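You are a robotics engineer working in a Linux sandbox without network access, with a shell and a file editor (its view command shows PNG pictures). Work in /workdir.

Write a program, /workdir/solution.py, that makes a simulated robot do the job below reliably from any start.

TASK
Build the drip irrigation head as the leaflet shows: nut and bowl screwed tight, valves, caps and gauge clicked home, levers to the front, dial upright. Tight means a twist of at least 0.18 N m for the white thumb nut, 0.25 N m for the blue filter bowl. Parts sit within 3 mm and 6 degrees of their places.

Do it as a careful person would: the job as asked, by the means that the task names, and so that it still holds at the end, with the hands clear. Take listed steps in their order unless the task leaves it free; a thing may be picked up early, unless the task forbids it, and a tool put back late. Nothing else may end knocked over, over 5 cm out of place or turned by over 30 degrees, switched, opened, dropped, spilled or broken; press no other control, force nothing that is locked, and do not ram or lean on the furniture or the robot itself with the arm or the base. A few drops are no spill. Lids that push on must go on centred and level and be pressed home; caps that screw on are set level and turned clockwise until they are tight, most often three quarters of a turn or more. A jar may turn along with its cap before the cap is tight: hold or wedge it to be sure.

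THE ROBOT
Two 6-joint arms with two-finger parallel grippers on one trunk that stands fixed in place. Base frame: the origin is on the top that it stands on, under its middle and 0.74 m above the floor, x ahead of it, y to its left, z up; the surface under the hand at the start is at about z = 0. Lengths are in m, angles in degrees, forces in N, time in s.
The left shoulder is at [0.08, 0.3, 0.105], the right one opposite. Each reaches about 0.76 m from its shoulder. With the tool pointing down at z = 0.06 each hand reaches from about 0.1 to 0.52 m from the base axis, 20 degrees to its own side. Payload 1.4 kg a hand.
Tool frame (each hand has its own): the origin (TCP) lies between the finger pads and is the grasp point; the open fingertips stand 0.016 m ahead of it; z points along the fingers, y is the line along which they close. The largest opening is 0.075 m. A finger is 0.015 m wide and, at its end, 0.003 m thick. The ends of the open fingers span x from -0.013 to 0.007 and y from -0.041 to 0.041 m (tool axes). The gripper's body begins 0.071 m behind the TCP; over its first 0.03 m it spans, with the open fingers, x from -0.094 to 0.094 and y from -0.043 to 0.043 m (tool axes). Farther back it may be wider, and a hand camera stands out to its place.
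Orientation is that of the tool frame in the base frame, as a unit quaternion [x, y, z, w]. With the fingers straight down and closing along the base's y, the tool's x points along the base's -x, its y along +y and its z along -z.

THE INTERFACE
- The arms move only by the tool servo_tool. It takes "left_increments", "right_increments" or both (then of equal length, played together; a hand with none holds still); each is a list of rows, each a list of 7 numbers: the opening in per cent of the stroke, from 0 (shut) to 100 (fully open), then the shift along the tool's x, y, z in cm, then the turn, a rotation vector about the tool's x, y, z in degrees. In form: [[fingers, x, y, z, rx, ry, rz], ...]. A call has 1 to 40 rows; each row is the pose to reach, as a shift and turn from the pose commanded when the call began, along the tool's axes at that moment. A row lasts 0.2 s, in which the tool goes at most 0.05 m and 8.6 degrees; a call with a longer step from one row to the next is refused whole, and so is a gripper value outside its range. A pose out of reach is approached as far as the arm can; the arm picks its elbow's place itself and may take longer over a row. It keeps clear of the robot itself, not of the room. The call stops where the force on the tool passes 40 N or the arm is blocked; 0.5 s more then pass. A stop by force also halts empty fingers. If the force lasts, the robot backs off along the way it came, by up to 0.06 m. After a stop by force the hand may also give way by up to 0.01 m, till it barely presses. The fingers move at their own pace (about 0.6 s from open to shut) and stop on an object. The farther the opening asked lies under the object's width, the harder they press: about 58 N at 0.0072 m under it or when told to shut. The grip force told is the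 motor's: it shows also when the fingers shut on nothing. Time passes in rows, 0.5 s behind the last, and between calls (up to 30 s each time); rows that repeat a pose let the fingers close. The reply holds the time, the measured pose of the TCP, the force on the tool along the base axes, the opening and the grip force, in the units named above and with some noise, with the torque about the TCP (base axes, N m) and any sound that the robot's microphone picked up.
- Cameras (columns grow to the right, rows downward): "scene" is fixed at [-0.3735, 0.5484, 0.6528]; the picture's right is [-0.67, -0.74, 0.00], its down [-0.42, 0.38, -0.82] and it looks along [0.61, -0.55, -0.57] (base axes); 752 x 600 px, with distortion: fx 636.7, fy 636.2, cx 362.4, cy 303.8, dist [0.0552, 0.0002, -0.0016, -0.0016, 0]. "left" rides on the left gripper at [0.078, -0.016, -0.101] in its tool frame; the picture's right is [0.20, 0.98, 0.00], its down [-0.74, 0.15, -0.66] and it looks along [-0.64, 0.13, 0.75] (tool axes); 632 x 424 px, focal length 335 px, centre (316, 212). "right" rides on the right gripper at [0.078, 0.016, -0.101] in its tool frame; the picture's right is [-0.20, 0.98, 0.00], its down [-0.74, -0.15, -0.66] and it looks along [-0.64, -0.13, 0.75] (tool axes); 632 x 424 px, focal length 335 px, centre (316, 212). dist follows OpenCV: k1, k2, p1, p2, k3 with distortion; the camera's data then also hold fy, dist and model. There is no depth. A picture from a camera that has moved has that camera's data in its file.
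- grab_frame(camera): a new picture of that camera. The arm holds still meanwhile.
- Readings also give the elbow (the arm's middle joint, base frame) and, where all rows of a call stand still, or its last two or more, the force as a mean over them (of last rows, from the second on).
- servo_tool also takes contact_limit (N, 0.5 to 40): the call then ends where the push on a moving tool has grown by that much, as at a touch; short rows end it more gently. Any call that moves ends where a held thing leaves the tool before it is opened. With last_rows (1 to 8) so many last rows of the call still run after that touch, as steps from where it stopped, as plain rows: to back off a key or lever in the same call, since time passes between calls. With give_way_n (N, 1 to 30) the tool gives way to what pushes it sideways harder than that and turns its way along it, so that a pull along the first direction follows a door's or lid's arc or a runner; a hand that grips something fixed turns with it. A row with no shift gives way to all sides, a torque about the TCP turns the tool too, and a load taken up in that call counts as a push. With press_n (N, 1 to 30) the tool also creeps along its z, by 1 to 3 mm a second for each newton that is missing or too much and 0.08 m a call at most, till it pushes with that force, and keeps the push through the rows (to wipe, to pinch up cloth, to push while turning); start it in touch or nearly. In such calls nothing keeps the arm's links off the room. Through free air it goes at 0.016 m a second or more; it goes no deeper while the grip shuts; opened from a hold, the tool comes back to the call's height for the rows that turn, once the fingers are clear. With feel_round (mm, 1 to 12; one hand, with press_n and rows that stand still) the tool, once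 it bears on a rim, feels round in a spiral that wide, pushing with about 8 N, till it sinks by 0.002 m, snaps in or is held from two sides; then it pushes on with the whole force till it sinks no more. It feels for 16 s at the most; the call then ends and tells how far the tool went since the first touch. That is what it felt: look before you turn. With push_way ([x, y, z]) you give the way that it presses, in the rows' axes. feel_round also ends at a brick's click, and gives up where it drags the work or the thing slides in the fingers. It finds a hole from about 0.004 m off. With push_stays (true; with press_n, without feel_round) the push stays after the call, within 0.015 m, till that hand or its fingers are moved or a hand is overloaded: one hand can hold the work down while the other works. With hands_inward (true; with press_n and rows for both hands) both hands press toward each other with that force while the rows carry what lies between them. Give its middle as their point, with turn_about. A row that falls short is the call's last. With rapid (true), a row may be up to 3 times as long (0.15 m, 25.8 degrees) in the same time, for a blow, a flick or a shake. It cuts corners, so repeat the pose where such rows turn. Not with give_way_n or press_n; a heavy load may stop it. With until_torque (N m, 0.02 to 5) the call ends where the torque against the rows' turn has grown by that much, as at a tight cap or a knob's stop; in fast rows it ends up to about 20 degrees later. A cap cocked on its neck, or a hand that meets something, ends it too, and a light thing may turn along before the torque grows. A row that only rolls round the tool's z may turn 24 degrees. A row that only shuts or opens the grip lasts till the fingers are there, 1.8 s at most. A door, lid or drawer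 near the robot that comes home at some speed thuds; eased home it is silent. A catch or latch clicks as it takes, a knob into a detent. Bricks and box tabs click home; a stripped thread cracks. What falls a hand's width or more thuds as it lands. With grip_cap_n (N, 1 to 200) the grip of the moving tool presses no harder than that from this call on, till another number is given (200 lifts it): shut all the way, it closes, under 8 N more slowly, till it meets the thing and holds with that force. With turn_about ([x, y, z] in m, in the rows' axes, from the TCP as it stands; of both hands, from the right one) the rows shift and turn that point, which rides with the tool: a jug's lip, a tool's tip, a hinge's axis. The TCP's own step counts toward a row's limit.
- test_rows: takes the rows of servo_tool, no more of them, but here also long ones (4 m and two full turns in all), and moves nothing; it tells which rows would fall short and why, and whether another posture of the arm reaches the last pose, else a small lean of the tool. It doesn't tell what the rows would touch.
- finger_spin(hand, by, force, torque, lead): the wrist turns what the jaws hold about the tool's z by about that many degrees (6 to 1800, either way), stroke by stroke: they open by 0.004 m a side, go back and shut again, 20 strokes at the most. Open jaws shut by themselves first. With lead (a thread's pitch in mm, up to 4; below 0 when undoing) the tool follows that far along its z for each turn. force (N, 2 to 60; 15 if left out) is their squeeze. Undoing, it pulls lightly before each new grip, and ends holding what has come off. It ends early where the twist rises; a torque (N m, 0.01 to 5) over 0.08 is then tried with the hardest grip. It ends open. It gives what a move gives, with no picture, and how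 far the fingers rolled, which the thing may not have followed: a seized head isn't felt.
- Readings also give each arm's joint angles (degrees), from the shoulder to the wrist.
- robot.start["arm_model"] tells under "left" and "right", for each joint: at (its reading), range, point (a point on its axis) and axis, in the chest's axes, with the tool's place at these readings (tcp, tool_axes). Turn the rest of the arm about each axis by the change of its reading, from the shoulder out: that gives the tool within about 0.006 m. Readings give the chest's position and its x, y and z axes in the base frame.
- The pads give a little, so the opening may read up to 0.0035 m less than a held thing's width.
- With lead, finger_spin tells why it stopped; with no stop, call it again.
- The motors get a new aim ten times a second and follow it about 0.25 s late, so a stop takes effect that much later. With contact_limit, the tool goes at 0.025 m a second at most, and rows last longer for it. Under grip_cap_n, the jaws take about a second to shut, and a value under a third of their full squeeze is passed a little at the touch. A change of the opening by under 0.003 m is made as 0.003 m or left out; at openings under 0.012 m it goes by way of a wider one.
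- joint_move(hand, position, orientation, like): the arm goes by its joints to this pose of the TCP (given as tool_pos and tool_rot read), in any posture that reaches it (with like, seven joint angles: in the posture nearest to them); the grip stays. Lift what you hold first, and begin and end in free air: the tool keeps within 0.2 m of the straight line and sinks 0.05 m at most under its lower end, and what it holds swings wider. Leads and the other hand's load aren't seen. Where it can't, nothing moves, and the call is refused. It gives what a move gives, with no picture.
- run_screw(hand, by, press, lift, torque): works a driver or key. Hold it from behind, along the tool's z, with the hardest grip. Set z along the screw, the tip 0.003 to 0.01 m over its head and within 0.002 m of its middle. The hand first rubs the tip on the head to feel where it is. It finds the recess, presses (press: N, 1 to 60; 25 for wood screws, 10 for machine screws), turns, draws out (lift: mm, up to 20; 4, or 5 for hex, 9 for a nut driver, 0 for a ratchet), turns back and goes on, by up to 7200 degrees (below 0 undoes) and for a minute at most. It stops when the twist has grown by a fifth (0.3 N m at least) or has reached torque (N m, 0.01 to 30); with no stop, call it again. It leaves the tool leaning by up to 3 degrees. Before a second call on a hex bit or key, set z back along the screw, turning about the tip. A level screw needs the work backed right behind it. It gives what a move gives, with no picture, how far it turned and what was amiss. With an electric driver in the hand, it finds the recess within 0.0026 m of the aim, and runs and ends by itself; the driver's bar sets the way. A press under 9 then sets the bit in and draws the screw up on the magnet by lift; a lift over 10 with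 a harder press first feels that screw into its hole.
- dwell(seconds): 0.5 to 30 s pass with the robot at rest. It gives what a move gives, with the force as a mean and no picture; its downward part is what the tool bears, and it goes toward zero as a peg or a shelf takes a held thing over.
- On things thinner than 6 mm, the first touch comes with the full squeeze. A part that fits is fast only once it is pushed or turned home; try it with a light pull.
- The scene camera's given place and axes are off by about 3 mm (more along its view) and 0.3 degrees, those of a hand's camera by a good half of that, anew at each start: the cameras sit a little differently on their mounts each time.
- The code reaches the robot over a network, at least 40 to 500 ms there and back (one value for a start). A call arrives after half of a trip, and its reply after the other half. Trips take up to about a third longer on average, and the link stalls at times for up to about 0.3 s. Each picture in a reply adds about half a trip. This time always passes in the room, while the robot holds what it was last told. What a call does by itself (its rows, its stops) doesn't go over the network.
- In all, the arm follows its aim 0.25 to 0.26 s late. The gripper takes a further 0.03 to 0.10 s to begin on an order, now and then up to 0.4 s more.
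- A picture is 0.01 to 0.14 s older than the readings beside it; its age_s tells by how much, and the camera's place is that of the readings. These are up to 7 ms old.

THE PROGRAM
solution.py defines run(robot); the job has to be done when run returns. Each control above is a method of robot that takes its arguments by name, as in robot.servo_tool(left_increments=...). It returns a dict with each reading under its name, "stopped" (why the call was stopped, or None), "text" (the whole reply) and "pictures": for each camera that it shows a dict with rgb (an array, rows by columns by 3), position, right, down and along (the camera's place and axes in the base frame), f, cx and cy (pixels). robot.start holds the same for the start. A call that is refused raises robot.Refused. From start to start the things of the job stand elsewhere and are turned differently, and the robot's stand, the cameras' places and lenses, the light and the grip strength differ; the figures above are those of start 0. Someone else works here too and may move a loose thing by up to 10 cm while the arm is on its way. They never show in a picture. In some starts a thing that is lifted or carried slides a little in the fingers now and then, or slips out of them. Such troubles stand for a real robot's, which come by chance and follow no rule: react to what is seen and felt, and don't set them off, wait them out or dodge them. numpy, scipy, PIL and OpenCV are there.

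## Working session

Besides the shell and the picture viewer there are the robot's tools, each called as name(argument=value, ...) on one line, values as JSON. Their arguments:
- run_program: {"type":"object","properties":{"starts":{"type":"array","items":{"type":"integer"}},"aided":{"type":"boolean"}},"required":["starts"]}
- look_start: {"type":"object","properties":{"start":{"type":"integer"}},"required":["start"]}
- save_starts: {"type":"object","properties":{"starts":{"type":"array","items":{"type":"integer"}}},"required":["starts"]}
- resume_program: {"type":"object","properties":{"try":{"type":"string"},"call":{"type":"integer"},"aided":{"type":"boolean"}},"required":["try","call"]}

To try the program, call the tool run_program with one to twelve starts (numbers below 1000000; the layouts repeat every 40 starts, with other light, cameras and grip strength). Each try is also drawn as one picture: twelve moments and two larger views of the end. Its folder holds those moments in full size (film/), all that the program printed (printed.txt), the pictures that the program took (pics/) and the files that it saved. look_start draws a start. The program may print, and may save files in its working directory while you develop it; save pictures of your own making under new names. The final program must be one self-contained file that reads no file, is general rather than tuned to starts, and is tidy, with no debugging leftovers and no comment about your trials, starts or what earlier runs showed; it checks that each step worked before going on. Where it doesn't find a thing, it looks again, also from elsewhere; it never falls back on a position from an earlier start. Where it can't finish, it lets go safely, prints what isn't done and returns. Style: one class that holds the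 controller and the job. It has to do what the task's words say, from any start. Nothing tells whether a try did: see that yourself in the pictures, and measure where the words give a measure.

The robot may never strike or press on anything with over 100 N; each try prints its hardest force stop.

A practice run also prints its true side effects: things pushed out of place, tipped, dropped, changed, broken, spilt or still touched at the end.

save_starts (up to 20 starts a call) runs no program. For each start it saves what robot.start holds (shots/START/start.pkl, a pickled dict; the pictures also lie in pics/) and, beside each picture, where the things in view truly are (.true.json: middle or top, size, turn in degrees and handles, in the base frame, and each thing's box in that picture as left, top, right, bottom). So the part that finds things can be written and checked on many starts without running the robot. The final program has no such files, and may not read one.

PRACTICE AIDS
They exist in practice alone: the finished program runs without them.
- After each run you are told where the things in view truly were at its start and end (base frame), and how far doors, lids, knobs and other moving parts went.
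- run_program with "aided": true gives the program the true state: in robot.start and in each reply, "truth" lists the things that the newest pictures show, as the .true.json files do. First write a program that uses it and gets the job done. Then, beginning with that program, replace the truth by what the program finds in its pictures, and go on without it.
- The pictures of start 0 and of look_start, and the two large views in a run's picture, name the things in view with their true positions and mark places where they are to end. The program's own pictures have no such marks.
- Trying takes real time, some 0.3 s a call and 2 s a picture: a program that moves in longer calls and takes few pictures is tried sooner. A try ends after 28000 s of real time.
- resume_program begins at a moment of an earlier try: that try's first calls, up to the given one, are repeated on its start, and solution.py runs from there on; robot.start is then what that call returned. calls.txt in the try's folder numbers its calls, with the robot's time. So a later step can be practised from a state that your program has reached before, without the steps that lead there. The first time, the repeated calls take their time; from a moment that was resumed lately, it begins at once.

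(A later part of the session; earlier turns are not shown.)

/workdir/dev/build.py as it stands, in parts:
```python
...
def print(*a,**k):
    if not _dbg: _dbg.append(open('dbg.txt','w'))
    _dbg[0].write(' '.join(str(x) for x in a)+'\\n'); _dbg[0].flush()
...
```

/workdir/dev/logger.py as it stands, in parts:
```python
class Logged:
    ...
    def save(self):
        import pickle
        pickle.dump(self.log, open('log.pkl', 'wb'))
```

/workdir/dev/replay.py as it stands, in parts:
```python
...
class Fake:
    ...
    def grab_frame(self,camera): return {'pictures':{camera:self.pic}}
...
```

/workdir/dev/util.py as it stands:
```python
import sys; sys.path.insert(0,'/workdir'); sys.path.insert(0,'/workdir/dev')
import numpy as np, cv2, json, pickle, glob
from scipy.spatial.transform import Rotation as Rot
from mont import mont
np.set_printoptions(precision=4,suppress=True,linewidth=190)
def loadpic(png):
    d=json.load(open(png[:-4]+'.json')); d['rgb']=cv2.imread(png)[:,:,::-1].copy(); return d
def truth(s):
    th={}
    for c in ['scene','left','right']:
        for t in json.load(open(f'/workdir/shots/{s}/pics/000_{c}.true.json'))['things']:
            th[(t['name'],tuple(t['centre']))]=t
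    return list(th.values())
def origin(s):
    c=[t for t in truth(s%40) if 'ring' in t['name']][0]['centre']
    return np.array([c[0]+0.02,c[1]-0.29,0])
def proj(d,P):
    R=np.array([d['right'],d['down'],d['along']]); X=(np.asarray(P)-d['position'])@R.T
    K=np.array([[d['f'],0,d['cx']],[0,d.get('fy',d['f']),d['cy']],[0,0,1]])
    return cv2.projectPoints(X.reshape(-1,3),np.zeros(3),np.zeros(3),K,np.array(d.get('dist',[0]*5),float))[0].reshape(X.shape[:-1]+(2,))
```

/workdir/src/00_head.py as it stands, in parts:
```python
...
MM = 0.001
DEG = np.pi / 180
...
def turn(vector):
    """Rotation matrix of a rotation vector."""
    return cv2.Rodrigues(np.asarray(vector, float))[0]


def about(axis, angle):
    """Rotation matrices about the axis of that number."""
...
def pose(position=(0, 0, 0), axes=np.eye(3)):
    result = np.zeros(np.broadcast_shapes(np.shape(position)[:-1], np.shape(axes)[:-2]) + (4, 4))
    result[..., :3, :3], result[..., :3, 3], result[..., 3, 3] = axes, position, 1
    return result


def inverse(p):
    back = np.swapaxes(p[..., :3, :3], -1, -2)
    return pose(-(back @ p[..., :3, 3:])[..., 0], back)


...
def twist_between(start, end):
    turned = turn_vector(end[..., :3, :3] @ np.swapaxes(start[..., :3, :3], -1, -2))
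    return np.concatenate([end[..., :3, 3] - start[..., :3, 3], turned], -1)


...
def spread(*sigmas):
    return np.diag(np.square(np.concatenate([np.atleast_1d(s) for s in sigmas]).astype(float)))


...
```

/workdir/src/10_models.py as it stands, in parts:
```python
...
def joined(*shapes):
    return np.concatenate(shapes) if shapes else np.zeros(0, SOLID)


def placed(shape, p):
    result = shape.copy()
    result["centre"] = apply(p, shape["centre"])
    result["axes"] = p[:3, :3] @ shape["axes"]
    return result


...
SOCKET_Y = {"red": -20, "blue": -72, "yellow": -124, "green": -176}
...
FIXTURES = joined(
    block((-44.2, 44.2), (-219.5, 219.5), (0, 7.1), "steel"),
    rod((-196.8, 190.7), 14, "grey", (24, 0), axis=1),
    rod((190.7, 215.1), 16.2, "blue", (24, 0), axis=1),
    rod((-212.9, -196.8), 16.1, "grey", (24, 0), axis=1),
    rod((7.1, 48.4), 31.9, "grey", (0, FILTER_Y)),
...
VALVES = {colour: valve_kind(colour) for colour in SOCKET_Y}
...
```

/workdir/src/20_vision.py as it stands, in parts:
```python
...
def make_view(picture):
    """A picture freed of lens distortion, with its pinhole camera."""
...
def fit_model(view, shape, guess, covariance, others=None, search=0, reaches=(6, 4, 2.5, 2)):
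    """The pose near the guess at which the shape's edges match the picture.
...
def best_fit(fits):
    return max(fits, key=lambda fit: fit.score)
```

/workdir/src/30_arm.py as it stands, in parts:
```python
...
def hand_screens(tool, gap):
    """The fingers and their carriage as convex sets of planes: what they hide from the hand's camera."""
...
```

View /workdir/v/a.png

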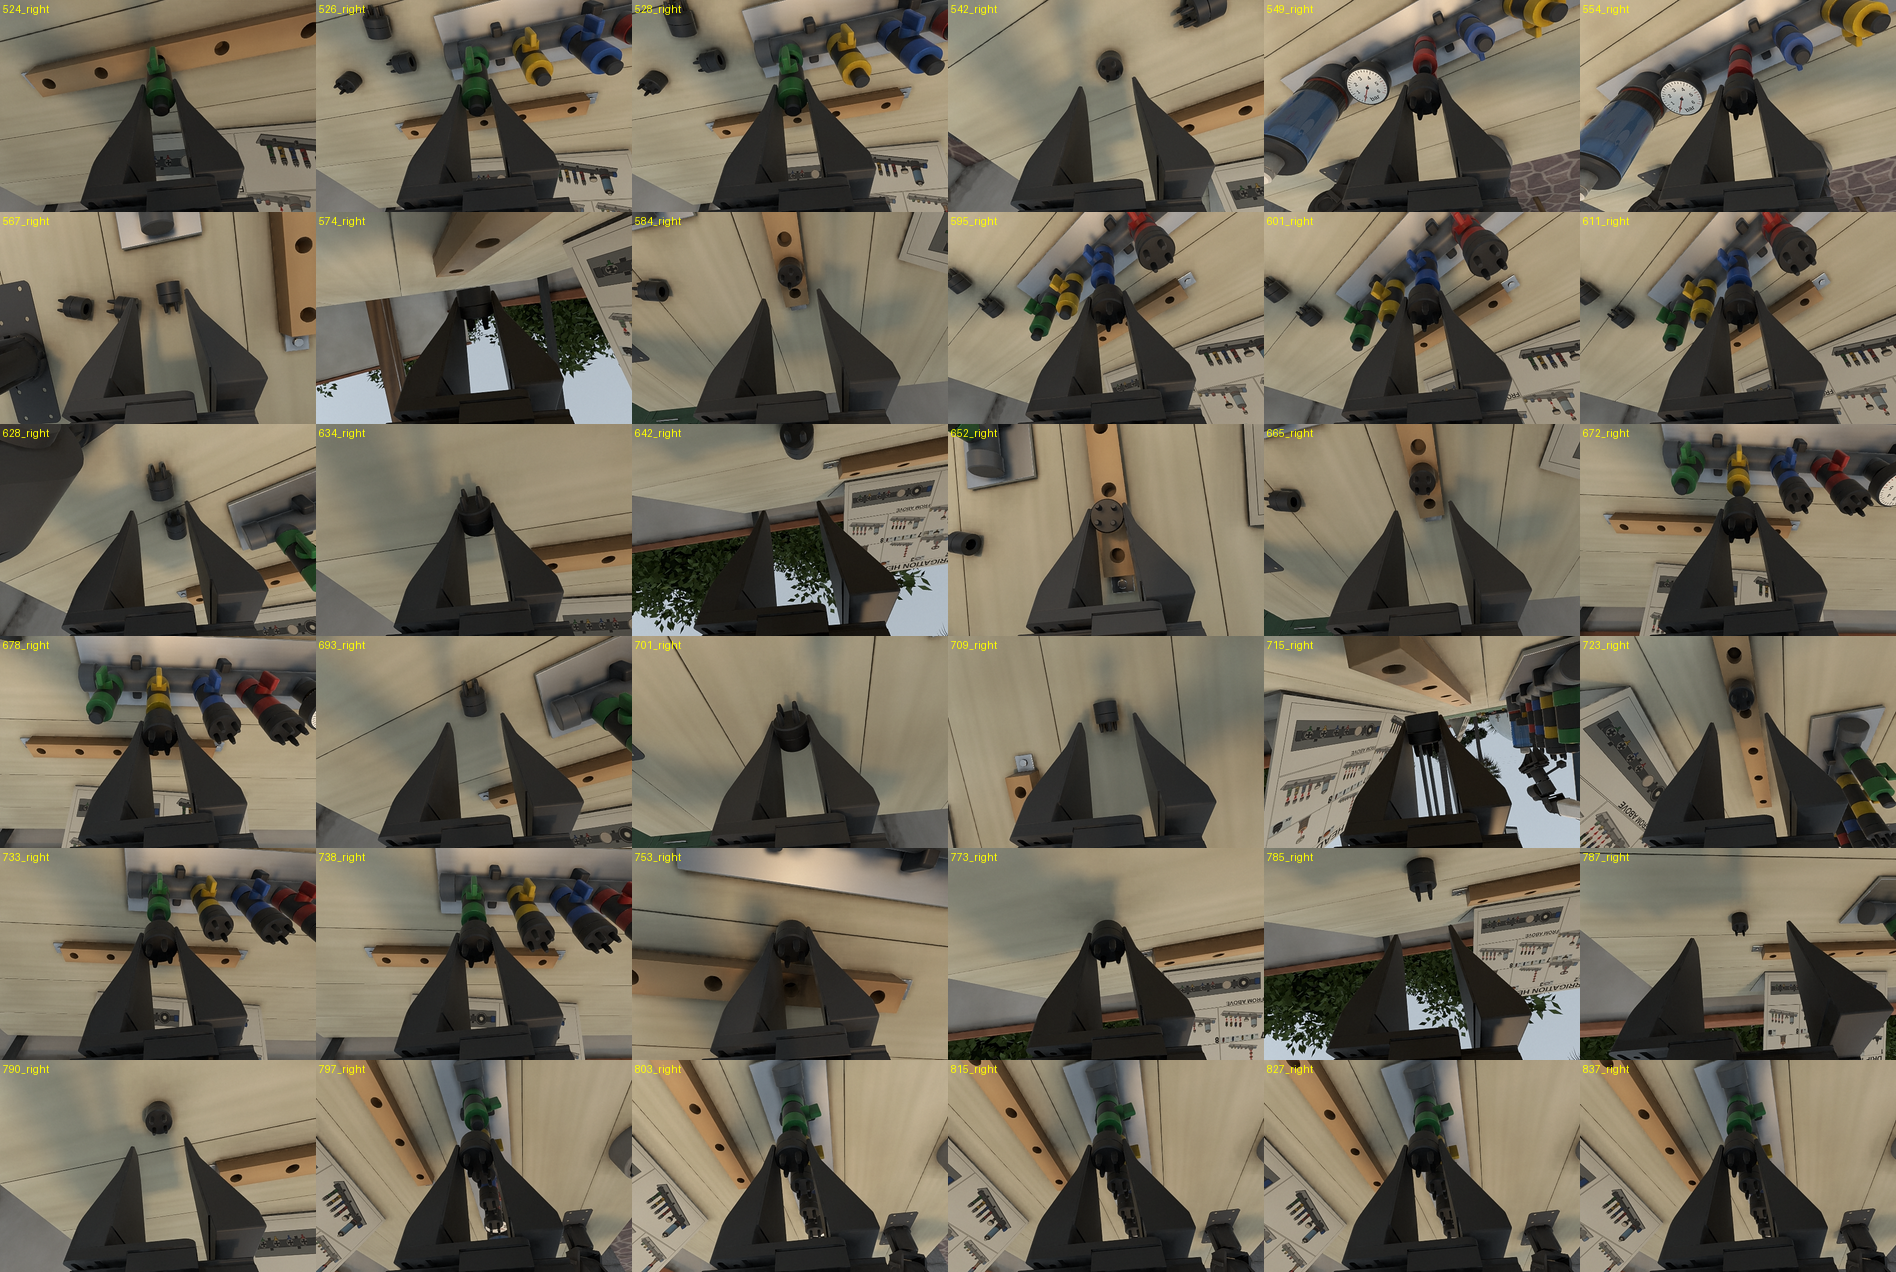

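```bash
cd /workdir/dev && export OMP_NUM_THREADS=1 && cat > spin.py <<'E'
"""spin.py RUN_startS pic..: the valves' turns and tilts, from pictures of a final run"""
from lib import *
run=sys.argv[1]; s=int(run.split('start')[1]); b0=pose(origin(s%40))
for p in sys.argv[2:]:
    f=glob.glob(f'/workdir/runs/{run}/pics/{p}_*.png')[0]; v=make_view(loadpic(f)); side=1 if 'left' in f else -1
    mount=pose([0.078,-0.016*side,-0.101],np.array([[0.2*side,0.98,0],[-0.74,0.15*side,-0.66],[-0.64,0.13*side,0.75]]).T)
    tool=v.pose@inverse(mount); v.screens=hand_screens(tool,0.03); pivot=v.pose[:3,3]+0.15*v.pose[:3,2]
    S=joined(FIXTURES,*[placed(VALVES[c].shape,pose([0,y*MM,0.044])) for c,y in SOCKET_Y.items()])
    shape=placed(S,pose(-pivot)@b0); doubt=spread([0.012]*3,[3*DEG]*3)
    fit=best_fit(fit_model(v,shape,pose(pivot,turn(r*DEG*v.pose[:3,2])),doubt,joined(),66,(10,6,4,2.5,2)) for r in (0,-3.5,3.5))
    b=fit.pose@pose(-pivot)@b0; out=''
    for c,y in SOCKET_Y.items():
        g=b@pose([0,y*MM,0.044]); F=best_fit(fit_model(v,VALVES[c].shape,g@pose(axes=about(2,a*DEG)),spread([0.2*MM]*3,np.array([1,1,8])*DEG),placed(FIXTURES,b)) for a in (-6,0,6))
        if F.count>30: out+=' %s %.2f %s'%(c[0],F.score,(twist_between(g,F.pose)[3:]/DEG).round(1))
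    print(p,'%.2f'%fit.score,out)
E
python3 spin.py 045_start343 595 601 611 672 678 733 738 797 803 815 827 837; awk '$1>=473 && $1<=486 || $1>=677 && $1<=692' ../runs/045_start343/calls.txt | tr '\n' ';'
```

```text
595 0.58  r 0.24 [ 0.  -0.1  0.8] b 0.57 [0.1 0.2 0. ] y 0.68 [ 0.  -0.2  0.2] g 0.71 [ 0.2 -0.2 -0.1]
601 0.54  r 0.28 [-0.1  0.   0.2] b 0.44 [0.1 0.2 0.2] y 0.63 [ 0.2 -0.3 -0.1] g 0.68 [ 0.3 -0.5  0.1]
611 0.55  r 0.26 [ 0.3 -0.   0.9] b 0.52 [-0.4  0.3  0.4] y 0.68 [ 0.3 -0.1  0.2] g 0.70 [ 0.3 -0.3 -0.1]
672 0.56  r 0.42 [-0.2 -0.2 -0.3] b 0.35 [-0.4 -0.1 -0.4] y 0.70 [-0.  -0.2  1.6] g 0.61 [0.2 0.  0.6]
678 0.55  r 0.42 [-0.2 -0.2 -0.4] b 0.39 [-0.3 -0.1 -0.2] y 0.49 [ 0.  -0.2  0.7] g 0.58 [ 0.1 -0.1  0.7]
733 0.52  r 0.52 [-0.3 -0.   0.5] b 0.37 [-0.5 -0.1 -0.6] y 0.40 [ 0.  -0.1  0.2] g 0.55 [-0.1 -0.3  0.7]
738 0.53  r 0.56 [-0.3  0.   0.6] b 0.40 [-0.5 -0.1 -0.4] y 0.43 [-0.  -0.1  0.1] g 0.46 [-0.1 -0.2  0.6]
797 0.30  r 0.08 [ 1.3 -0.6 -6.1] b 0.08 [-0.8 -0.7  3.8] y 0.08 [ 2.   0.8 -5.7] g 0.41 [-0.2 -1.6  3.6]
803 0.30  r 0.08 [ 1.2  0.8 -3.9] b 0.07 [ 1.8  1.8 -1.9] y 0.12 [  2.4   0.1 -16.8] g 0.43 [ 0.  -0.3  5.2]
815 0.30  r 0.05 [-0.  -0.2  6.3] b 0.06 [ 1.3 -0.3  1.5] y 0.17 [0.2 0.3 5. ] g 0.36 [-0.2 -0.3  3.5]
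827 0.33  b 0.05 [ 1.1  0.7 -3.4] y 0.22 [ 0.6  0.8 -6.1] g 0.39 [-0.1 -0.2  3.4]
837 0.32  r 0.04 [0.1 0.5 8.4] b 0.05 [0.3 1.2 3.3] y 0.13 [ 0.6  0.7 -4. ] g 0.37 [ 0.1 -0.3  3.4]
473 1035.9 s grab_frame;474 1037.4 s servo_tool;475 1038.6 s servo_tool;476 1040.3 s servo_tool;477 1041.7 s servo_tool;478 1042.9 s servo_tool;479 1044.1 s servo_tool;480 1045.3 s servo_tool;481 1046.7 s servo_tool;482 1047.6 s servo_tool;483 1049.0 s servo_tool;484 1051.6 s servo_tool;485 1064.1 s servo_tool;486 1064.2 s grab_frame;677 1427.3 s grab_frame;678 1429.2 s servo_tool;679 1430.3 s servo_tool;680 1431.5 s servo_tool;681 1432.7 s servo_tool;682 1437.3 s servo_tool;683 1438.5 s servo_tool;684 1439.8 s servo_tool;685 1444.5 s servo_tool;686 1450.5 s servo_tool;687 1451.7 s servo_tool;688 1452.8 s servo_tool;689 1454.0 s servo_tool;690 1455.2 s servo_tool;691 1455.3 s grab_frame;692 1456.8 s servo_tool;
```

```bash
cd /workdir && cat > solution.py <<'E'
def run(robot):
    s = robot.start
    print(s["text"][:1500]); print(s.get("stopped"), s.get("heard"))
    for t in robot.grab_frame(camera="scene").get("truth") or []:
        if "green" in t["name"] or "head" in t["name"]: print(t["name"], t["centre"], t["yaw"], t["tilt"])
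E
```

```text
(no output)
```

resume_program(try="045_start343", call=681, aided=true)

```text
start 343: the program ran to its end; ended at 1433 s after 1 calls; force stops 0; side effects: drip outlet2 is still touched; picture: runs/046_start343/film.png
truly, at the start (base frame, m): red sealing ring middle [0.25, 0.32, 0.015], turned -90.0 degrees; orange filter pack middle [0.448, 0.084, 0.007], turned 44.0 degrees; orange filter pack middle [0.127, 0.11, 0.007], turned 130.0 degrees; orange filter pack middle [0.602, 0.207, 0.007], turned 145.0 degrees; orange filter pack middle [0.534, 0.411, 0.007], turned 121.0 degrees; white thumb nut middle [0.428, 0.339, 0.008], turned -81.0 degrees; blue filter bowl middle [0.392, 0.214, 0.056], turned -106.0 degrees; small white cap middle [0.347, 0.105, 0.009], turned -77.0 degrees; red valve middle [0.392, -0.225, 0.042], turned -90.0 degrees; black outlet head middle [0.158, -0.245, 0.013], turned -18.0 degrees; black outlet head middle [0.283, -0.344, 0.016], turned -91.0 degrees; yellow valve middle [0.392, -0.29, 0.042], turned -90.0 degrees; black outlet head middle [0.216, -0.255, 0.013], turned -16.0 degrees; green valve middle [0.392, -0.16, 0.042], turned -90.0 degrees; black outlet head middle [0.271, -0.252, 0.013], turned 90.0 degrees; drip manifold middle [0.27, 0.03, 0.07], turned -90.0 degrees
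truly, at the end (base frame, m): red sealing ring middle [0.27, 0.166, 0.053], turned -67.0 degrees; orange filter pack middle [0.27, 0.165, 0.093], turned 44.0 degrees; orange filter pack middle [0.27, 0.165, 0.121], turned 145.0 degrees; white thumb nut middle [0.27, 0.165, 0.135], turned -86.0 degrees; blue filter bowl middle [0.27, 0.165, 0.111], turned -111.0 degrees; red valve middle [0.262, 0.01, 0.078], turned -90.0 degrees; black outlet head middle [0.269, -0.094, 0.117], turned -2.0 degrees; blue valve middle [0.262, -0.042, 0.078], turned -90.0 degrees; black outlet head middle [0.27, 0.01, 0.116], turned 87.0 degrees; yellow valve middle [0.262, -0.094, 0.078], turned -89.0 degrees; black outlet head middle [0.26, -0.148, 0.133], turned -155.0 degrees; green valve middle [0.262, -0.146, 0.078], turned -89.0 degrees; black outlet head middle [0.27, -0.042, 0.116], turned -179.0 degrees; drip manifold middle [0.27, 0.03, 0.07], turned -90.0 degrees; leaflet middle [0.646, -0.078, 0.133], turned -96.0 degrees
t: 1432.7
left_tool_pos: [0.1972, 0.4993, 0.2262]
left_tool_rot: [-0.449, 0.853, 0.125, 0.235]
left_ft_force: [0.5, -0.3, -0.7]
left_mean force: [-0.12, 0.19, 0.3]
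left_wrist_torque: [0.01, 0.02, -0.02]
left_finger_gap: 0.0347
left_grip_force: 0.1
left_joint angles: [-55.3, -20.8, 0.0, 100.4, 69.5, 90.3, 0.2]
left_elbow: [0.0182, 0.2391, 0.3522]
right_tool_pos: [0.2603, -0.145, 0.1377]
right_tool_rot: [-0.162, 0.987, 0.013, 0.005]
right_ft_force: [2.6, 0.7, 1.5]
right_mean force: [2.83, 1.78, 1.09]
right_wrist_torque: [0.02, 0.04, 0.06]
right_finger_gap: 0.0245
right_grip_force: 56.0
right_joint angles: [34.2, 4.0, 0.0, 97.5, 77.4, 88.8, 15.7]
right_elbow: [0.0919, -0.278, 0.368]
right joints allow a turn about the tool's z of: [100.0, -140.0]
chest position: [-0.0001, -0.0001, 0.1049]
chest axes: [[1.0, 0.0, 0.0], [0.0, 1.0, 0.0], [0.0, 0.0, 1.0]]
None None
black outlet head [0.269, -0.094, 0.117] -2.0 2
black outlet head [0.27, 0.01, 0.116] 87.0 0
black outlet head [0.26, -0.148, 0.133] -155.0 3
green valve [0.262, -0.146, 0.078] -89.0 0
black outlet head [0.27, -0.042, 0.116] -179.0 1
```

```bash
cd /workdir && cp v/final_045.py solution.py && python3 - <<'E'
from PIL import Image,ImageDraw
im=Image.new('RGB',(1800,1200))
for i,n in enumerate((715,723,733,738,753,797)):
    p=Image.open(f'runs/045_start343/pics/{n}_right.png').convert('RGB').crop((216,50,416,250) if n!=723 else (216,20,416,220)).resize((600,600),Image.BICUBIC).point(lambda v:min(255,int(255*(v/255)**0.6)))
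    ImageDraw.Draw(p).text((3,3),str(n),fill=(255,255,0)); im.paste(p,(600*(i%3),600*(i//3)))
im.save('v/a.png')
E
sed -n '/^def read_barbs/,/^def wrong_end/p' src/26_parts.py; sed -n '/^def read_turn/,/^def /p' src/26_parts.py | head -8
```

```text
def read_barbs(view, p):
    """The head's pose, turned so that its barbs lie on dark lines that stand out; None if that is unclear."""
    if unit(view.pose[:3, 3] - p[:3, 3]) @ p[:3, 2] < 0.5:
        return None
    angles = np.arange(0, 360, 1.5) * DEG
    barbs = apply(p, 0.0078 * heading(angles + 45 * DEG) + np.arange(22, 31, 1.5)[:, None, None] * MM * Z)
    across = unit(np.cross(p[:3, 2], barbs - view.pose[:3, 3]))
    left, middle, right = (np.log(sample(view.image, project(view, barbs + k * MM * across)) + 12)
                           for k in (-2.8, 0, 2.8))
    ridge = np.sqrt(((left - middle) * (right - middle)).mean(-1).clip(0, 0.15 ** 2))
    merit = (ridge - 0.2 * middle.mean(-1)).reshape(-1, 60).mean(0)
    merit = np.mean([np.roll(merit, k) for k in range(-6, 7)], 0)
    best = angles[merit.argmax()]
    lead = merit.max() - merit[np.abs(wrap(angles[:60] - best, 90 * DEG)) > 22 * DEG].max()
    view.lead = lead  # dev
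    return p @ pose(axes=about(2, wrap(best, 90 * DEG))) if lead > 0.04 else None


def read_turn(view, kind, p):
    """The pose with the turn about the part's axis that the view shows, or None."""
    return read_dial(view, p) if kind is GAUGE else read_barbs(view, p) if kind is HEAD else p


def turned_like(p, old, share=1.0):
    """The pose, turned about its own axis by that share of the way to the old one."""
    across = old[:3, 0] @ p[:3, :3]
    return p @ pose(axes=about(2, share * np.arctan2(across[1], across[0])))


def wrong_end(view, kind, p):
def read_turn(view, kind, p):
    """The pose with the turn about the part's axis that the view shows, or None."""
    return read_dial(view, p) if kind is GAUGE else read_barbs(view, p) if kind is HEAD else p


def turned_like(p, old, share=1.0):
```

View /workdir/v/a.png

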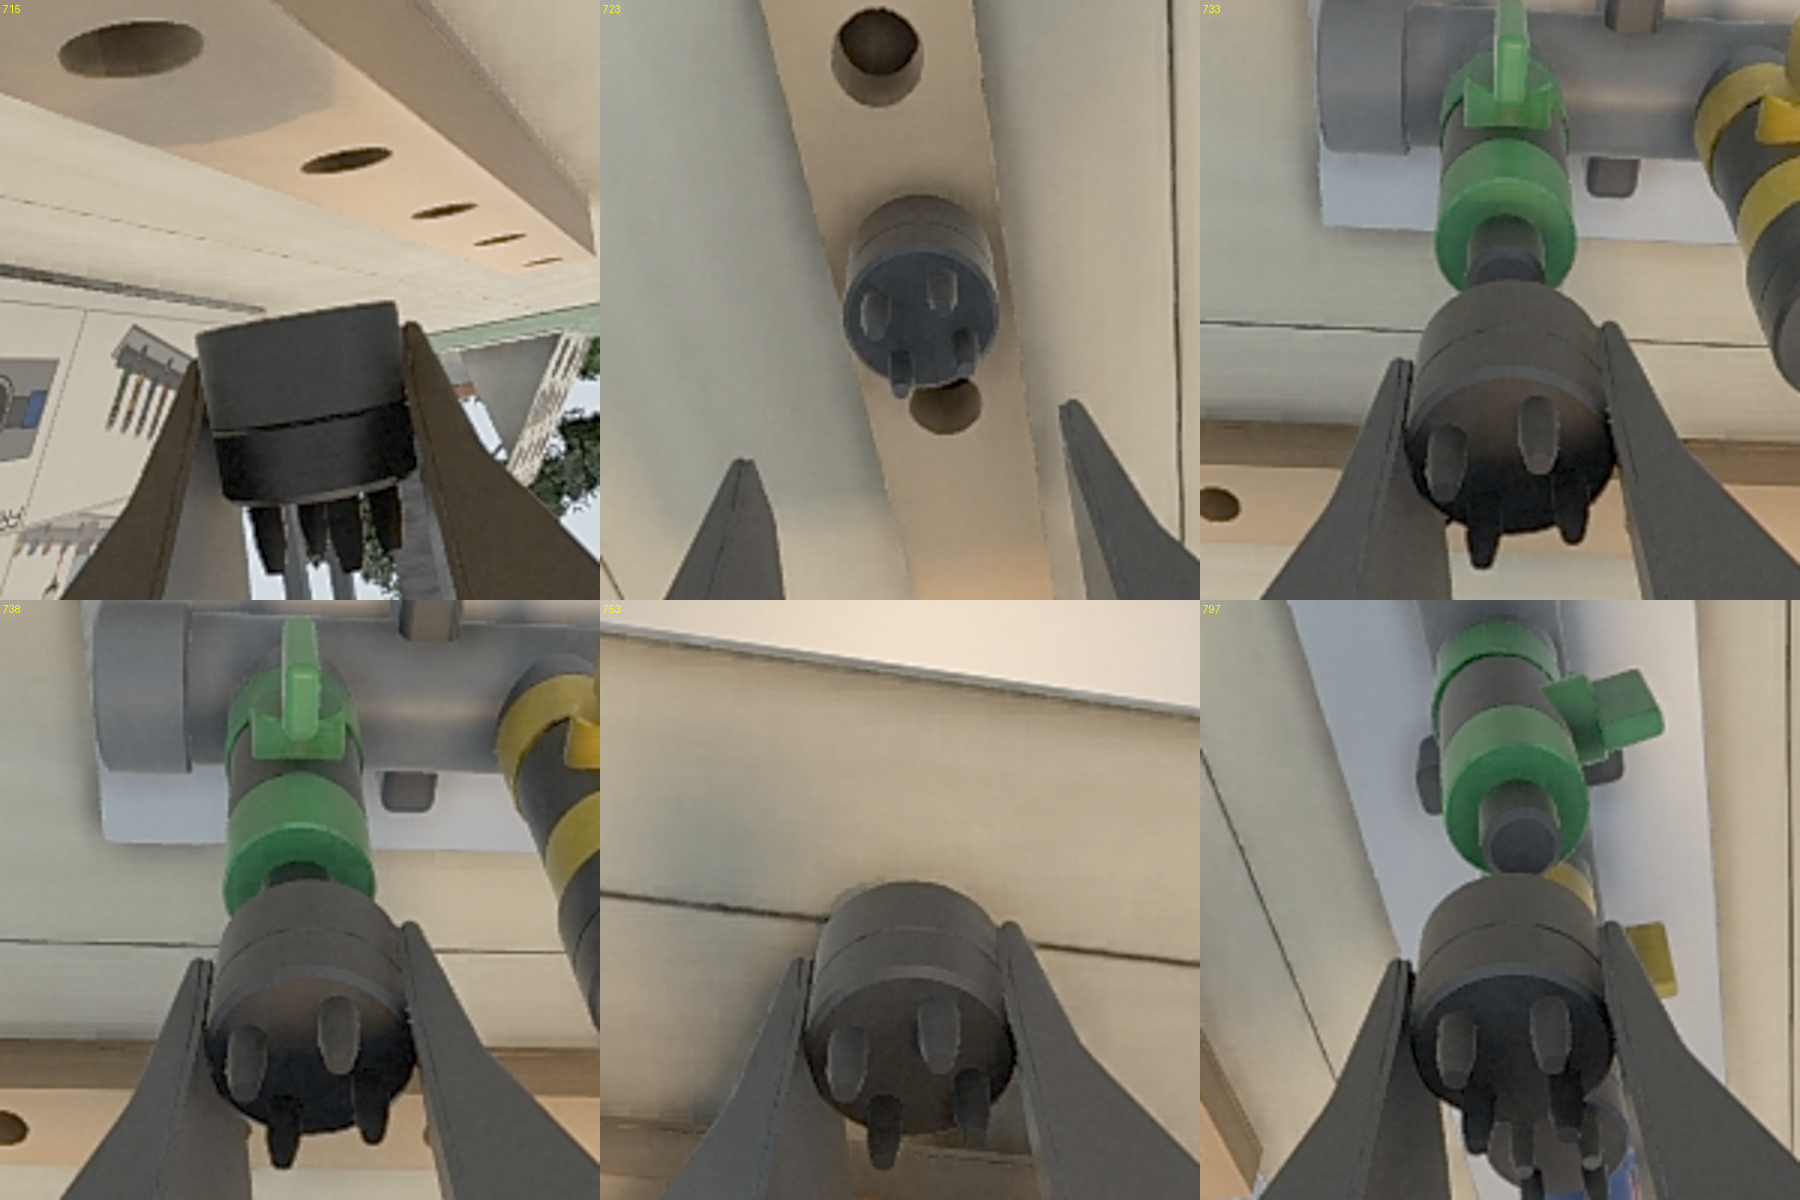

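```bash
cd /workdir && cat > dev/slides.py <<'E'
import re,glob,numpy as np
def vec(s): return np.array([float(x) for x in s.split()])
n=0
for f in sorted(glob.glob('/workdir/runs/03[0-46]_start*/dbg.txt')+glob.glob('/workdir/runs/04[2-9]_start*/dbg.txt')+glob.glob('/workdir/runs/0[5-9]*_start*/dbg.txt')):
    kind='';prev=''
    for l in open(f):
        if l.startswith('=='): kind=l.split()[1]
        m=re.match(r'  load ([\d.]+) ([\d.]+) \[(.*?)\] slid ([\d.]+) \[(.*?)\] \| T d=\[(.*?)\] yaw (\S+) tilt (\d+)',l)
        if m:
            n+=1; a,b,s,d=float(m[1]),float(m[4]),vec(m[5]),vec(m[6]); big=np.linalg.norm(s[:3])>2.5 or abs(s[4])>5
            D=np.linalg.norm(d)
            if b>max(a+0.1,0.35) and big and kind!='ring' or 3.5<D<40 and kind!='ring': print(f.split('/')[3].replace('_start',':'),kind[:4],'REAL' if D>2.6 else 'false',a,b,s.round(0).astype(int).tolist(),d.astype(int).tolist(),'t'+m[8],'<',prev[:14].strip())
        if not l.startswith('    '): prev=l
print(n)
E
python3 dev/slides.py | grep -v "gaug false" | cut -c1-130
```

```text
030:103 head false 0.47 0.68 [2, 0, 2, 0, 7, 0] [-1, 0, -2] t1 < at grasp [-1
030:84 red REAL 0.09 0.25 [6, 0, 5, 0, -1, 7] [-3, 1, -20] t7 < at grasp [-0
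030:84 red REAL 0.09 0.14 [-4, 0, -5, 0, 0, -2] [-3, 1, -19] t8 < to final [27
030:93 pack REAL 0.73 0.74 [-1, 1, 1, 0, -3, 0] [-2, -2, 3] t0 < at grasp [ 0
030:93 cap REAL 0.03 0.85 [-8, 0, 0, 0, 0, 0] [8, 3, 1] t2 < at grasp [-3
030:95 pack false 0.62 0.76 [0, 1, 5, 0, -5, 0] [0, 0, 0] t2 < at grasp [ 1
030:95 yell REAL 0.07 0.69 [10, 0, 19, 1, 1, 4] [-5, -1, -20] t1 < at grasp [ 0
030:99 yell REAL 0.48 0.49 [1, 0, -1, -1, 0, 0] [1, 0, -4] t2 < to spare [38
030:99 yell REAL 0.49 0.51 [2, 0, -1, 0, 1, 0] [1, 1, -4] t2 < sunk 8 [ 4.2
032:132 head false 0.44 0.57 [2, 0, -3, 0, -1, 0] [1, 0, 2] t0 < at grasp [-0
032:132 head false 0.47 0.61 [3, 0, -3, 0, 1, 0] [-1, 0, -1] t1 < to final [26
032:132 head REAL 0.67 0.75 [-3, 0, 3, 0, -1, 0] [-3, 1, -4] t1 < sunk 8 [ 2.8
032:132 head REAL 0.65 0.75 [-3, 0, 3, 0, -1, 0] [-3, 1, -4] t2 < sunk 8 [-0.2
032:137 head false 0.42 0.61 [2, 2, 0, 0, 3, 0] [-1, 2, 0] t4 < at grasp [ 1
032:140 head false 0.58 0.71 [2, 0, -3, 0, -1, 0] [0, 0, -1] t3 < at grasp [ 0
032:142 head REAL 0.54 0.71 [2, 0, -4, 0, 4, 0] [2, 1, 2] t5 < load 0.63 1.
032:143 head REAL 0.63 0.74 [5, 0, -4, 0, 3, 0] [-182, 4, -48] t90 < at grasp [-2
032:156 head false 0.37 0.54 [5, -1, -5, 0, 4, 0] [-1, 1, 1] t4 < at grasp [ 0
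033:162 pack REAL 0.08 0.59 [9, 0, 2, 0, -2, 0] [-6, 5, -3] t2 < at grasp [ 1
033:175 head REAL 0.69 0.72 [0, 0, 1, 0, -1, 0] [-1, 0, -4] t3 < at grasp [ 1
033:198 bowl false 0.58 0.68 [-2, 0, 3, 0, -1, 0] [0, -2, 0] t92 < at grasp [ 0
033:215 gaug REAL 0.7 0.7 [1, 0, -1, 0, 1, 0] [5, -7, 0] t1 < to spare [40
033:215 gaug REAL 0.71 0.71 [1, 0, -1, 0, 1, 0] [5, -7, 0] t1 < sunk 8 [ 5.6
033:215 gaug REAL 0.71 0.71 [1, 0, -1, 0, 1, 0] [5, -7, 0] t1 < sunk 8 [ 7.1
033:215 gaug REAL 0.71 0.72 [2, 0, -2, 0, 2, 0] [5, -8, 0] t1 < sunk 8 [ 9.0
033:215 gaug REAL 0.71 0.71 [1, 0, -2, 0, 1, 0] [5, -7, 0] t1 < sunk 8 [ 5.9
033:215 gaug REAL 0.71 0.71 [1, 0, -2, 0, 1, 0] [4, -7, 0] t1 < sunk 8 [10.0
033:215 gaug REAL 0.7 0.7 [1, 0, -2, 0, 1, 0] [5, -7, 0] t1 < sunk 8 [ 9.2
033:215 gaug REAL 0.7 0.67 [0, 0, -2, 0, -1, 0] [5, 7, 0] t1 < Trouble: the g
033:215 gaug REAL 0.71 0.71 [1, 0, -2, 0, 1, 0] [6, 7, 0] t1 < to spare [40
033:215 gaug REAL 0.74 0.67 [3, 0, -3, 0, 3, 0] [5, 6, 0] t0 < sunk 8 [ 7.1
033:215 gaug REAL 0.72 0.72 [1, 0, -2, 0, 1, 0] [5, 6, 0] t1 < sunk 8 [ 7.6
033:215 gaug REAL 0.72 0.71 [1, 0, -2, 0, 2, 0] [6, 6, -1] t0 < sunk 8 [ 7.6
033:215 gaug REAL 0.72 0.72 [2, 0, -2, 0, 2, 0] [5, 7, -1] t1 < sunk 8 [ 2.9
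033:215 gaug REAL 0.72 0.73 [1, 0, -2, 0, 1, 0] [5, 6, 0] t1 < sunk 8 [ 8.2
033:215 gaug REAL 0.75 0.66 [3, 0, -3, 0, 3, 0] [6, 7, -1] t1 < sunk 8 [ 4.9
033:215 gaug REAL 0.69 0.54 [-2, 1, -1, 0, -4, 0] [-1, -8, 1] t1 < Trouble: the g
033:215 gaug REAL 0.63 0.61 [3, 0, -3, 0, 3, 0] [-1, -8, 0] t1 < to spare [40
033:215 gaug REAL 0.64 0.62 [3, 0, -3, 0, 3, 0] [-1, -8, 0] t1 < sunk 8 [ 0.7
033:215 gaug REAL 0.65 0.63 [2, 0, -2, 0, 2, 0] [0, -8, 0] t1 < sunk 8 [ 1.5
033:215 gaug REAL 0.67 0.67 [2, 1, -2, 0, 2, 0] [-1, -8, 0] t1 < sunk 8 [ 4.6
033:215 gaug REAL 0.66 0.65 [2, 0, -2, 0, 2, 0] [-1, -7, 0] t1 < sunk 8 [-0.8
033:215 gaug REAL 0.67 0.66 [2, 0, -2, 0, 2, 0] [-1, -9, 0] t1 < sunk 8 [ 1.5
033:215 gaug REAL 0.65 0.63 [2, 0, -2, 0, 2, 0] [-1, -9, 0] t1 < sunk 8 [ 2.2
033:215 gaug REAL 0.65 0.63 [2, 0, -2, 0, 2, 0] [2, -4, -7] t59 < GAVE UP gauge
033:215 gaug REAL 0.61 0.6 [2, 0, -2, 0, 2, 0] [5, 0, -8] t58 < Trouble: the g
033:215 gaug REAL 0.61 0.59 [2, 0, -2, 0, 2, 0] [3, 3, -8] t57 < Trouble: the g
033:215 gaug REAL 0.66 0.65 [1, 0, -2, 0, 1, 0] [4, 3, -8] t57 < Trouble: the g
033:215 end REAL 0.62 0.6 [2, 0, -2, 0, 2, 0] [0, 5, -7] t58 < == end t 1422
033:215 end REAL 0.69 0.54 [-2, 1, -1, 0, -4, 0] [-3, 1, -7] t56 < Trouble: the g
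033:215 end REAL 0.65 0.64 [2, 0, -2, 0, 2, 0] [-2, 2, -7] t57 < Trouble: the g
033:215 end REAL 0.63 0.62 [2, 0, -2, 0, 1, 0] [1, 5, -7] t56 < Trouble: the g
033:222 pack REAL 0.1 0.8 [-7, 0, 3, 0, -3, 0] [5, 1, -1] t1 < at grasp [-1
033:238 gaug REAL 0.69 0.71 [3, 0, -3, 0, 3, 0] [4, 8, 0] t2 < sunk 8 [ 7.7
033:238 gaug REAL 0.68 0.7 [4, 1, -3, 0, 3, 0] [4, 9, 0] t2 < sunk 8 [ 5.5
033:238 gaug REAL 0.69 0.69 [1, 0, -2, 0, 1, 0] [4, 9, 0] t1 < sunk 8 [ 8.0
033:238 gaug REAL 0.68 0.68 [1, 0, -2, 0, 1, 0] [3, 8, 0] t1 < sunk 8 [ 4.0
033:238 gaug REAL 0.69 0.69 [1, 0, -2, 0, 1, 0] [3, 9, 0] t1 < sunk 8 [ 5.9
033:238 gaug REAL 0.73 0.73 [2, 0, -3, 0, 2, 0] [4, 11, 0] t2 < sunk 8 [ 6.3
033:238 gaug REAL 0.66 0.67 [-3, 0, 0, 0, -5, 0] [5, -7, 0] t1 < Trouble: the g
033:238 gaug REAL 0.64 0.68 [3, 1, -3, 0, 3, 0] [6, -8, 1] t1 < to spare [ 3
033:238 gaug REAL 0.66 0.66 [2, 0, -1, 0, 1, 0] [5, -8, 0] t1 < sunk 8 [ 4.3
033:238 gaug REAL 0.66 0.66 [2, 0, -1, 0, 1, 0] [5, -8, 0] t1 < sunk 8 [ 2.0
033:238 gaug REAL 0.69 0.7 [2, 0, -2, 0, 1, 0] [6, -8, 0] t1 < sunk 8 [ 2.1
033:238 gaug REAL 0.67 0.66 [2, 1, -2, 0, 1, 0] [5, -7, 0] t1 < sunk 8 [ 2.4
033:238 gaug REAL 0.66 0.67 [2, 0, -1, 0, 1, 0] [6, -8, 0] t2 < sunk 8 [ 0.2
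033:238 gaug REAL 0.64 0.65 [2, 0, -2, 0, 1, 0] [6, -8, 1] t2 < sunk 8 [ 2.
033:238 gaug REAL 0.61 0.61 [2, 0, -2, 0, 1, 0] [0, -5, -8] t58 < Trouble: the g
033:238 gaug REAL 0.65 0.65 [1, 0, -1, 0, 1, 0] [1, -4, -8] t58 < Trouble: the g
033:238 gaug REAL 0.64 0.63 [2, 0, -2, 0, 1, 0] [-3, -4, -7] t58 < Trouble: the g
033:238 gaug REAL 0.64 0.64 [2, 0, -1, 0, 1, 0] [-3, -3, -7] t58 < GAVE UP gauge
033:238 gaug REAL 0.63 0.63 [2, 0, -1, 0, 1, 0] [-5, 2, -7] t58 < Trouble: the g
033:238 gaug REAL 0.63 0.62 [2, 1, -1, 0, 1, 0] [2, 4, -8] t58 < Trouble: the g
033:238 gaug REAL 0.61 0.61 [2, 1, -1, 0, 1, 0] [5, 0, -7] t58 < Trouble: the g
033:238 end REAL 0.65 0.65 [2, 0, -1, 0, 1, 0] [5, -2, -7] t58 < == end t 1367
033:238 end REAL 0.67 0.67 [2, 0, -1, 0, 1, 0] [5, -1, -7] t57 < Trouble: the g
033:238 end REAL 0.61 0.61 [2, 1, -1, 0, 1, 0] [4, -5, -7] t57 < Trouble: the g
033:238 end REAL 0.66 0.65 [2, 0, -1, 0, 1, 0] [4, 4, -7] t58 < Trouble: the g
034:240 gree REAL 0.11 0.45 [-3, 0, 13, 0, -4, 3] [2, 0, -14] t5 < at grasp [ 0
034:241 pack false 0.55 0.72 [1, 0, 6, 0, -5, 0] [0, 1, 0] t3 < at grasp [ 0
034:241 pack false 0.35 0.63 [3, 0, 4, 0, -4, 0] [0, 1, -1] t4 < sunk 0 [-0.5
034:248 pack REAL 0.09 0.77 [5, 1, 1, 0, -1, 0] [-5, 2, -2] t1 < at grasp [ 0
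034:278 head REAL 0.48 0.68 [3, 0, 2, 0, 8, 0] [-136, 213, 49] t1 < at grasp [ 0
034:278 head false 0.58 0.68 [2, 0, -3, 0, 1, 0] [0, -2, 0] t1 < at grasp [ 0
042:298 gaug REAL 0.51 0.54 [4, -1, -5, 0, 0, 0] [3, 4, -1] t1 < sunk 8 [ 8.4
042:298 yell REAL 0.7 0.7 [3, 0, 1, 0, 0, 0] [3, -1, -2] t0 < at grasp [-0
042:331 pack REAL 0.7 0.72 [0, 0, 0, 0, -1, 0] [-22, 5, -21] t11 < at grasp [-1
042:331 blue REAL 0.19 0.6 [4, 0, 14, 0, 2, -6] [0, -1, -15] t2 < at grasp [-1
042:335 head REAL 0.66 0.96 [2, -1, -3, 0, 1, 0] [-129, 16, 54] t1 < at grasp [ 1
043:137 head false 0.44 0.58 [3, 1, -3, 0, 1, 0] [0, 1, 0] t3 < at grasp [ 0
043:298 yell REAL 0.72 0.71 [2, 0, 0, 0, 0, 0] [3, -1, -2] t0 < at grasp [-0
043:335 gaug REAL 0.65 0.65 [0, 0, 0, 0, -1, 0] [5, -7, 1] t1 < sunk 8 [ 6.8
043:335 gaug REAL 0.61 0.61 [0, 0, 0, 0, 0, 0] [6, -7, 1] t2 < sunk 8 [ 7.0
043:335 gaug REAL 0.69 0.7 [3, 0, -1, 0, 3, 0] [6, -8, 2] t2 < sunk 8 [ 8.1
043:335 gaug REAL 0.62 0.62 [0, 0, 0, 0, 0, 0] [5, -6, 1] t4 < sunk 8 [ 3.3
043:335 gaug REAL 0.67 0.67 [1, 0, 0, 0, 1, 0] [5, -6, 1] t1 < sunk 8 [ 8.4
043:335 gaug REAL 0.63 0.6 [3, 0, -2, 0, 4, 0] [5, -7, 1] t1 < sunk 8 [ 9.1
043:335 gaug REAL 0.51 0.5 [0, 0, 0, 0, 0, 0] [6, 8, 0] t2 < Trouble: the g
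043:335 gaug REAL 0.6 0.62 [2, 0, -1, 0, 3, 0] [7, 8, 1] t3 < to spare [40
043:335 gaug REAL 0.53 0.53 [-1, 0, 1, 0, -1, 0] [6, 7, 1] t1 < sunk 8 [ 3.9
043:335 gaug REAL 0.57 0.58 [2, 0, 0, 0, 2, 0] [6, 8, 1] t3 < sunk 8 [ 5.1
043:335 gaug REAL 0.54 0.53 [0, 0, 1, 0, 0, 0] [6, 8, 1] t1 < sunk 8 [ 5.7
043:335 gaug REAL 0.53 0.57 [2, 0, 0, 0, 2, 0] [7, 8, 1] t3 < sunk 8 [ 1.7
043:335 gaug REAL 0.59 0.59 [1, 0, 0, 0, 1, 0] [7, 8, 0] t1 < sunk 8 [ 5.4
043:335 gaug REAL 0.6 0.62 [3, 0, -1, 0, 4, 0] [7, 9, 2] t2 < sunk 8 [ 5.8
043:335 gaug REAL 0.58 0.58 [0, 0, 1, 0, 0, 0] [5, -2, -8] t57 < Trouble: the g
043:337 head false 0.5 0.63 [2, -2, -3, 0, 3, 1] [-1, 1, 0] t3 < at grasp [-1
043:482 head false 0.64 0.76 [2, 0, -5, 0, 2, 0] [1, 0, 0] t2 < at grasp [ 0
044:238 pack false 0.67 0.78 [0, 0, 4, 0, -6, 0] [0, -1, 0] t3 < at grasp [ 0
044:238 head REAL 0.73 0.71 [1, 0, -1, 0, 1, 0] [2, -4, 0] t2 < slip in 0 [-
044:499 yell false 0.4 0.53 [4, -1, -4, 0, 1, 0] [0, 0, 1] t2 < to spare [40
044:499 yell false 0.39 0.5 [1, 1, 4, 0, 2, 0] [-1, 0, 1] t2 < sunk 8 [ 0.0
044:504 pack REAL 0.11 0.67 [-7, 0, 0, 0, -1, 0] [4, -4, 3] t1 < at grasp [ 0
044:504 pack REAL 0.7 0.7 [0, 0, -1, 0, -1, 0] [-2, 2, -4] t5 < at grasp [-0
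044:504 cap false 0.68 0.8 [3, -1, -4, 0, -1, 0] [1, 0, -1] t1 < at grasp [ 1
2588
```

```bash
cd /workdir && ls && ls src && wc -l src/* solution.py && diff -r src src_bak_045 && cmp solution.py v/final_045.py && echo same
```

```text
dev
kin.py
mont.py
pics
runs
shots
solution.py
src
src_bak_025
src_bak_026
src_bak_027
src_bak_031
src_bak_032
src_bak_034
src_bak_035
src_bak_037
src_bak_038
src_bak_040
src_bak_045
start0
tab.py
v
00_head.py
10_models.py
20_vision.py
25_find.py
26_parts.py
30_arm.py
40_job.py
50_plan.py
60_do.py
90_run.py
   104 src/00_head.py
   199 src/10_models.py
   281 src/20_vision.py
    73 src/25_find.py
   283 src/26_parts.py
   246 src/30_arm.py
   600 src/40_job.py
   185 src/50_plan.py
   517 src/60_do.py
     4 src/90_run.py
  2456 solution.py
  4948 total
same
```

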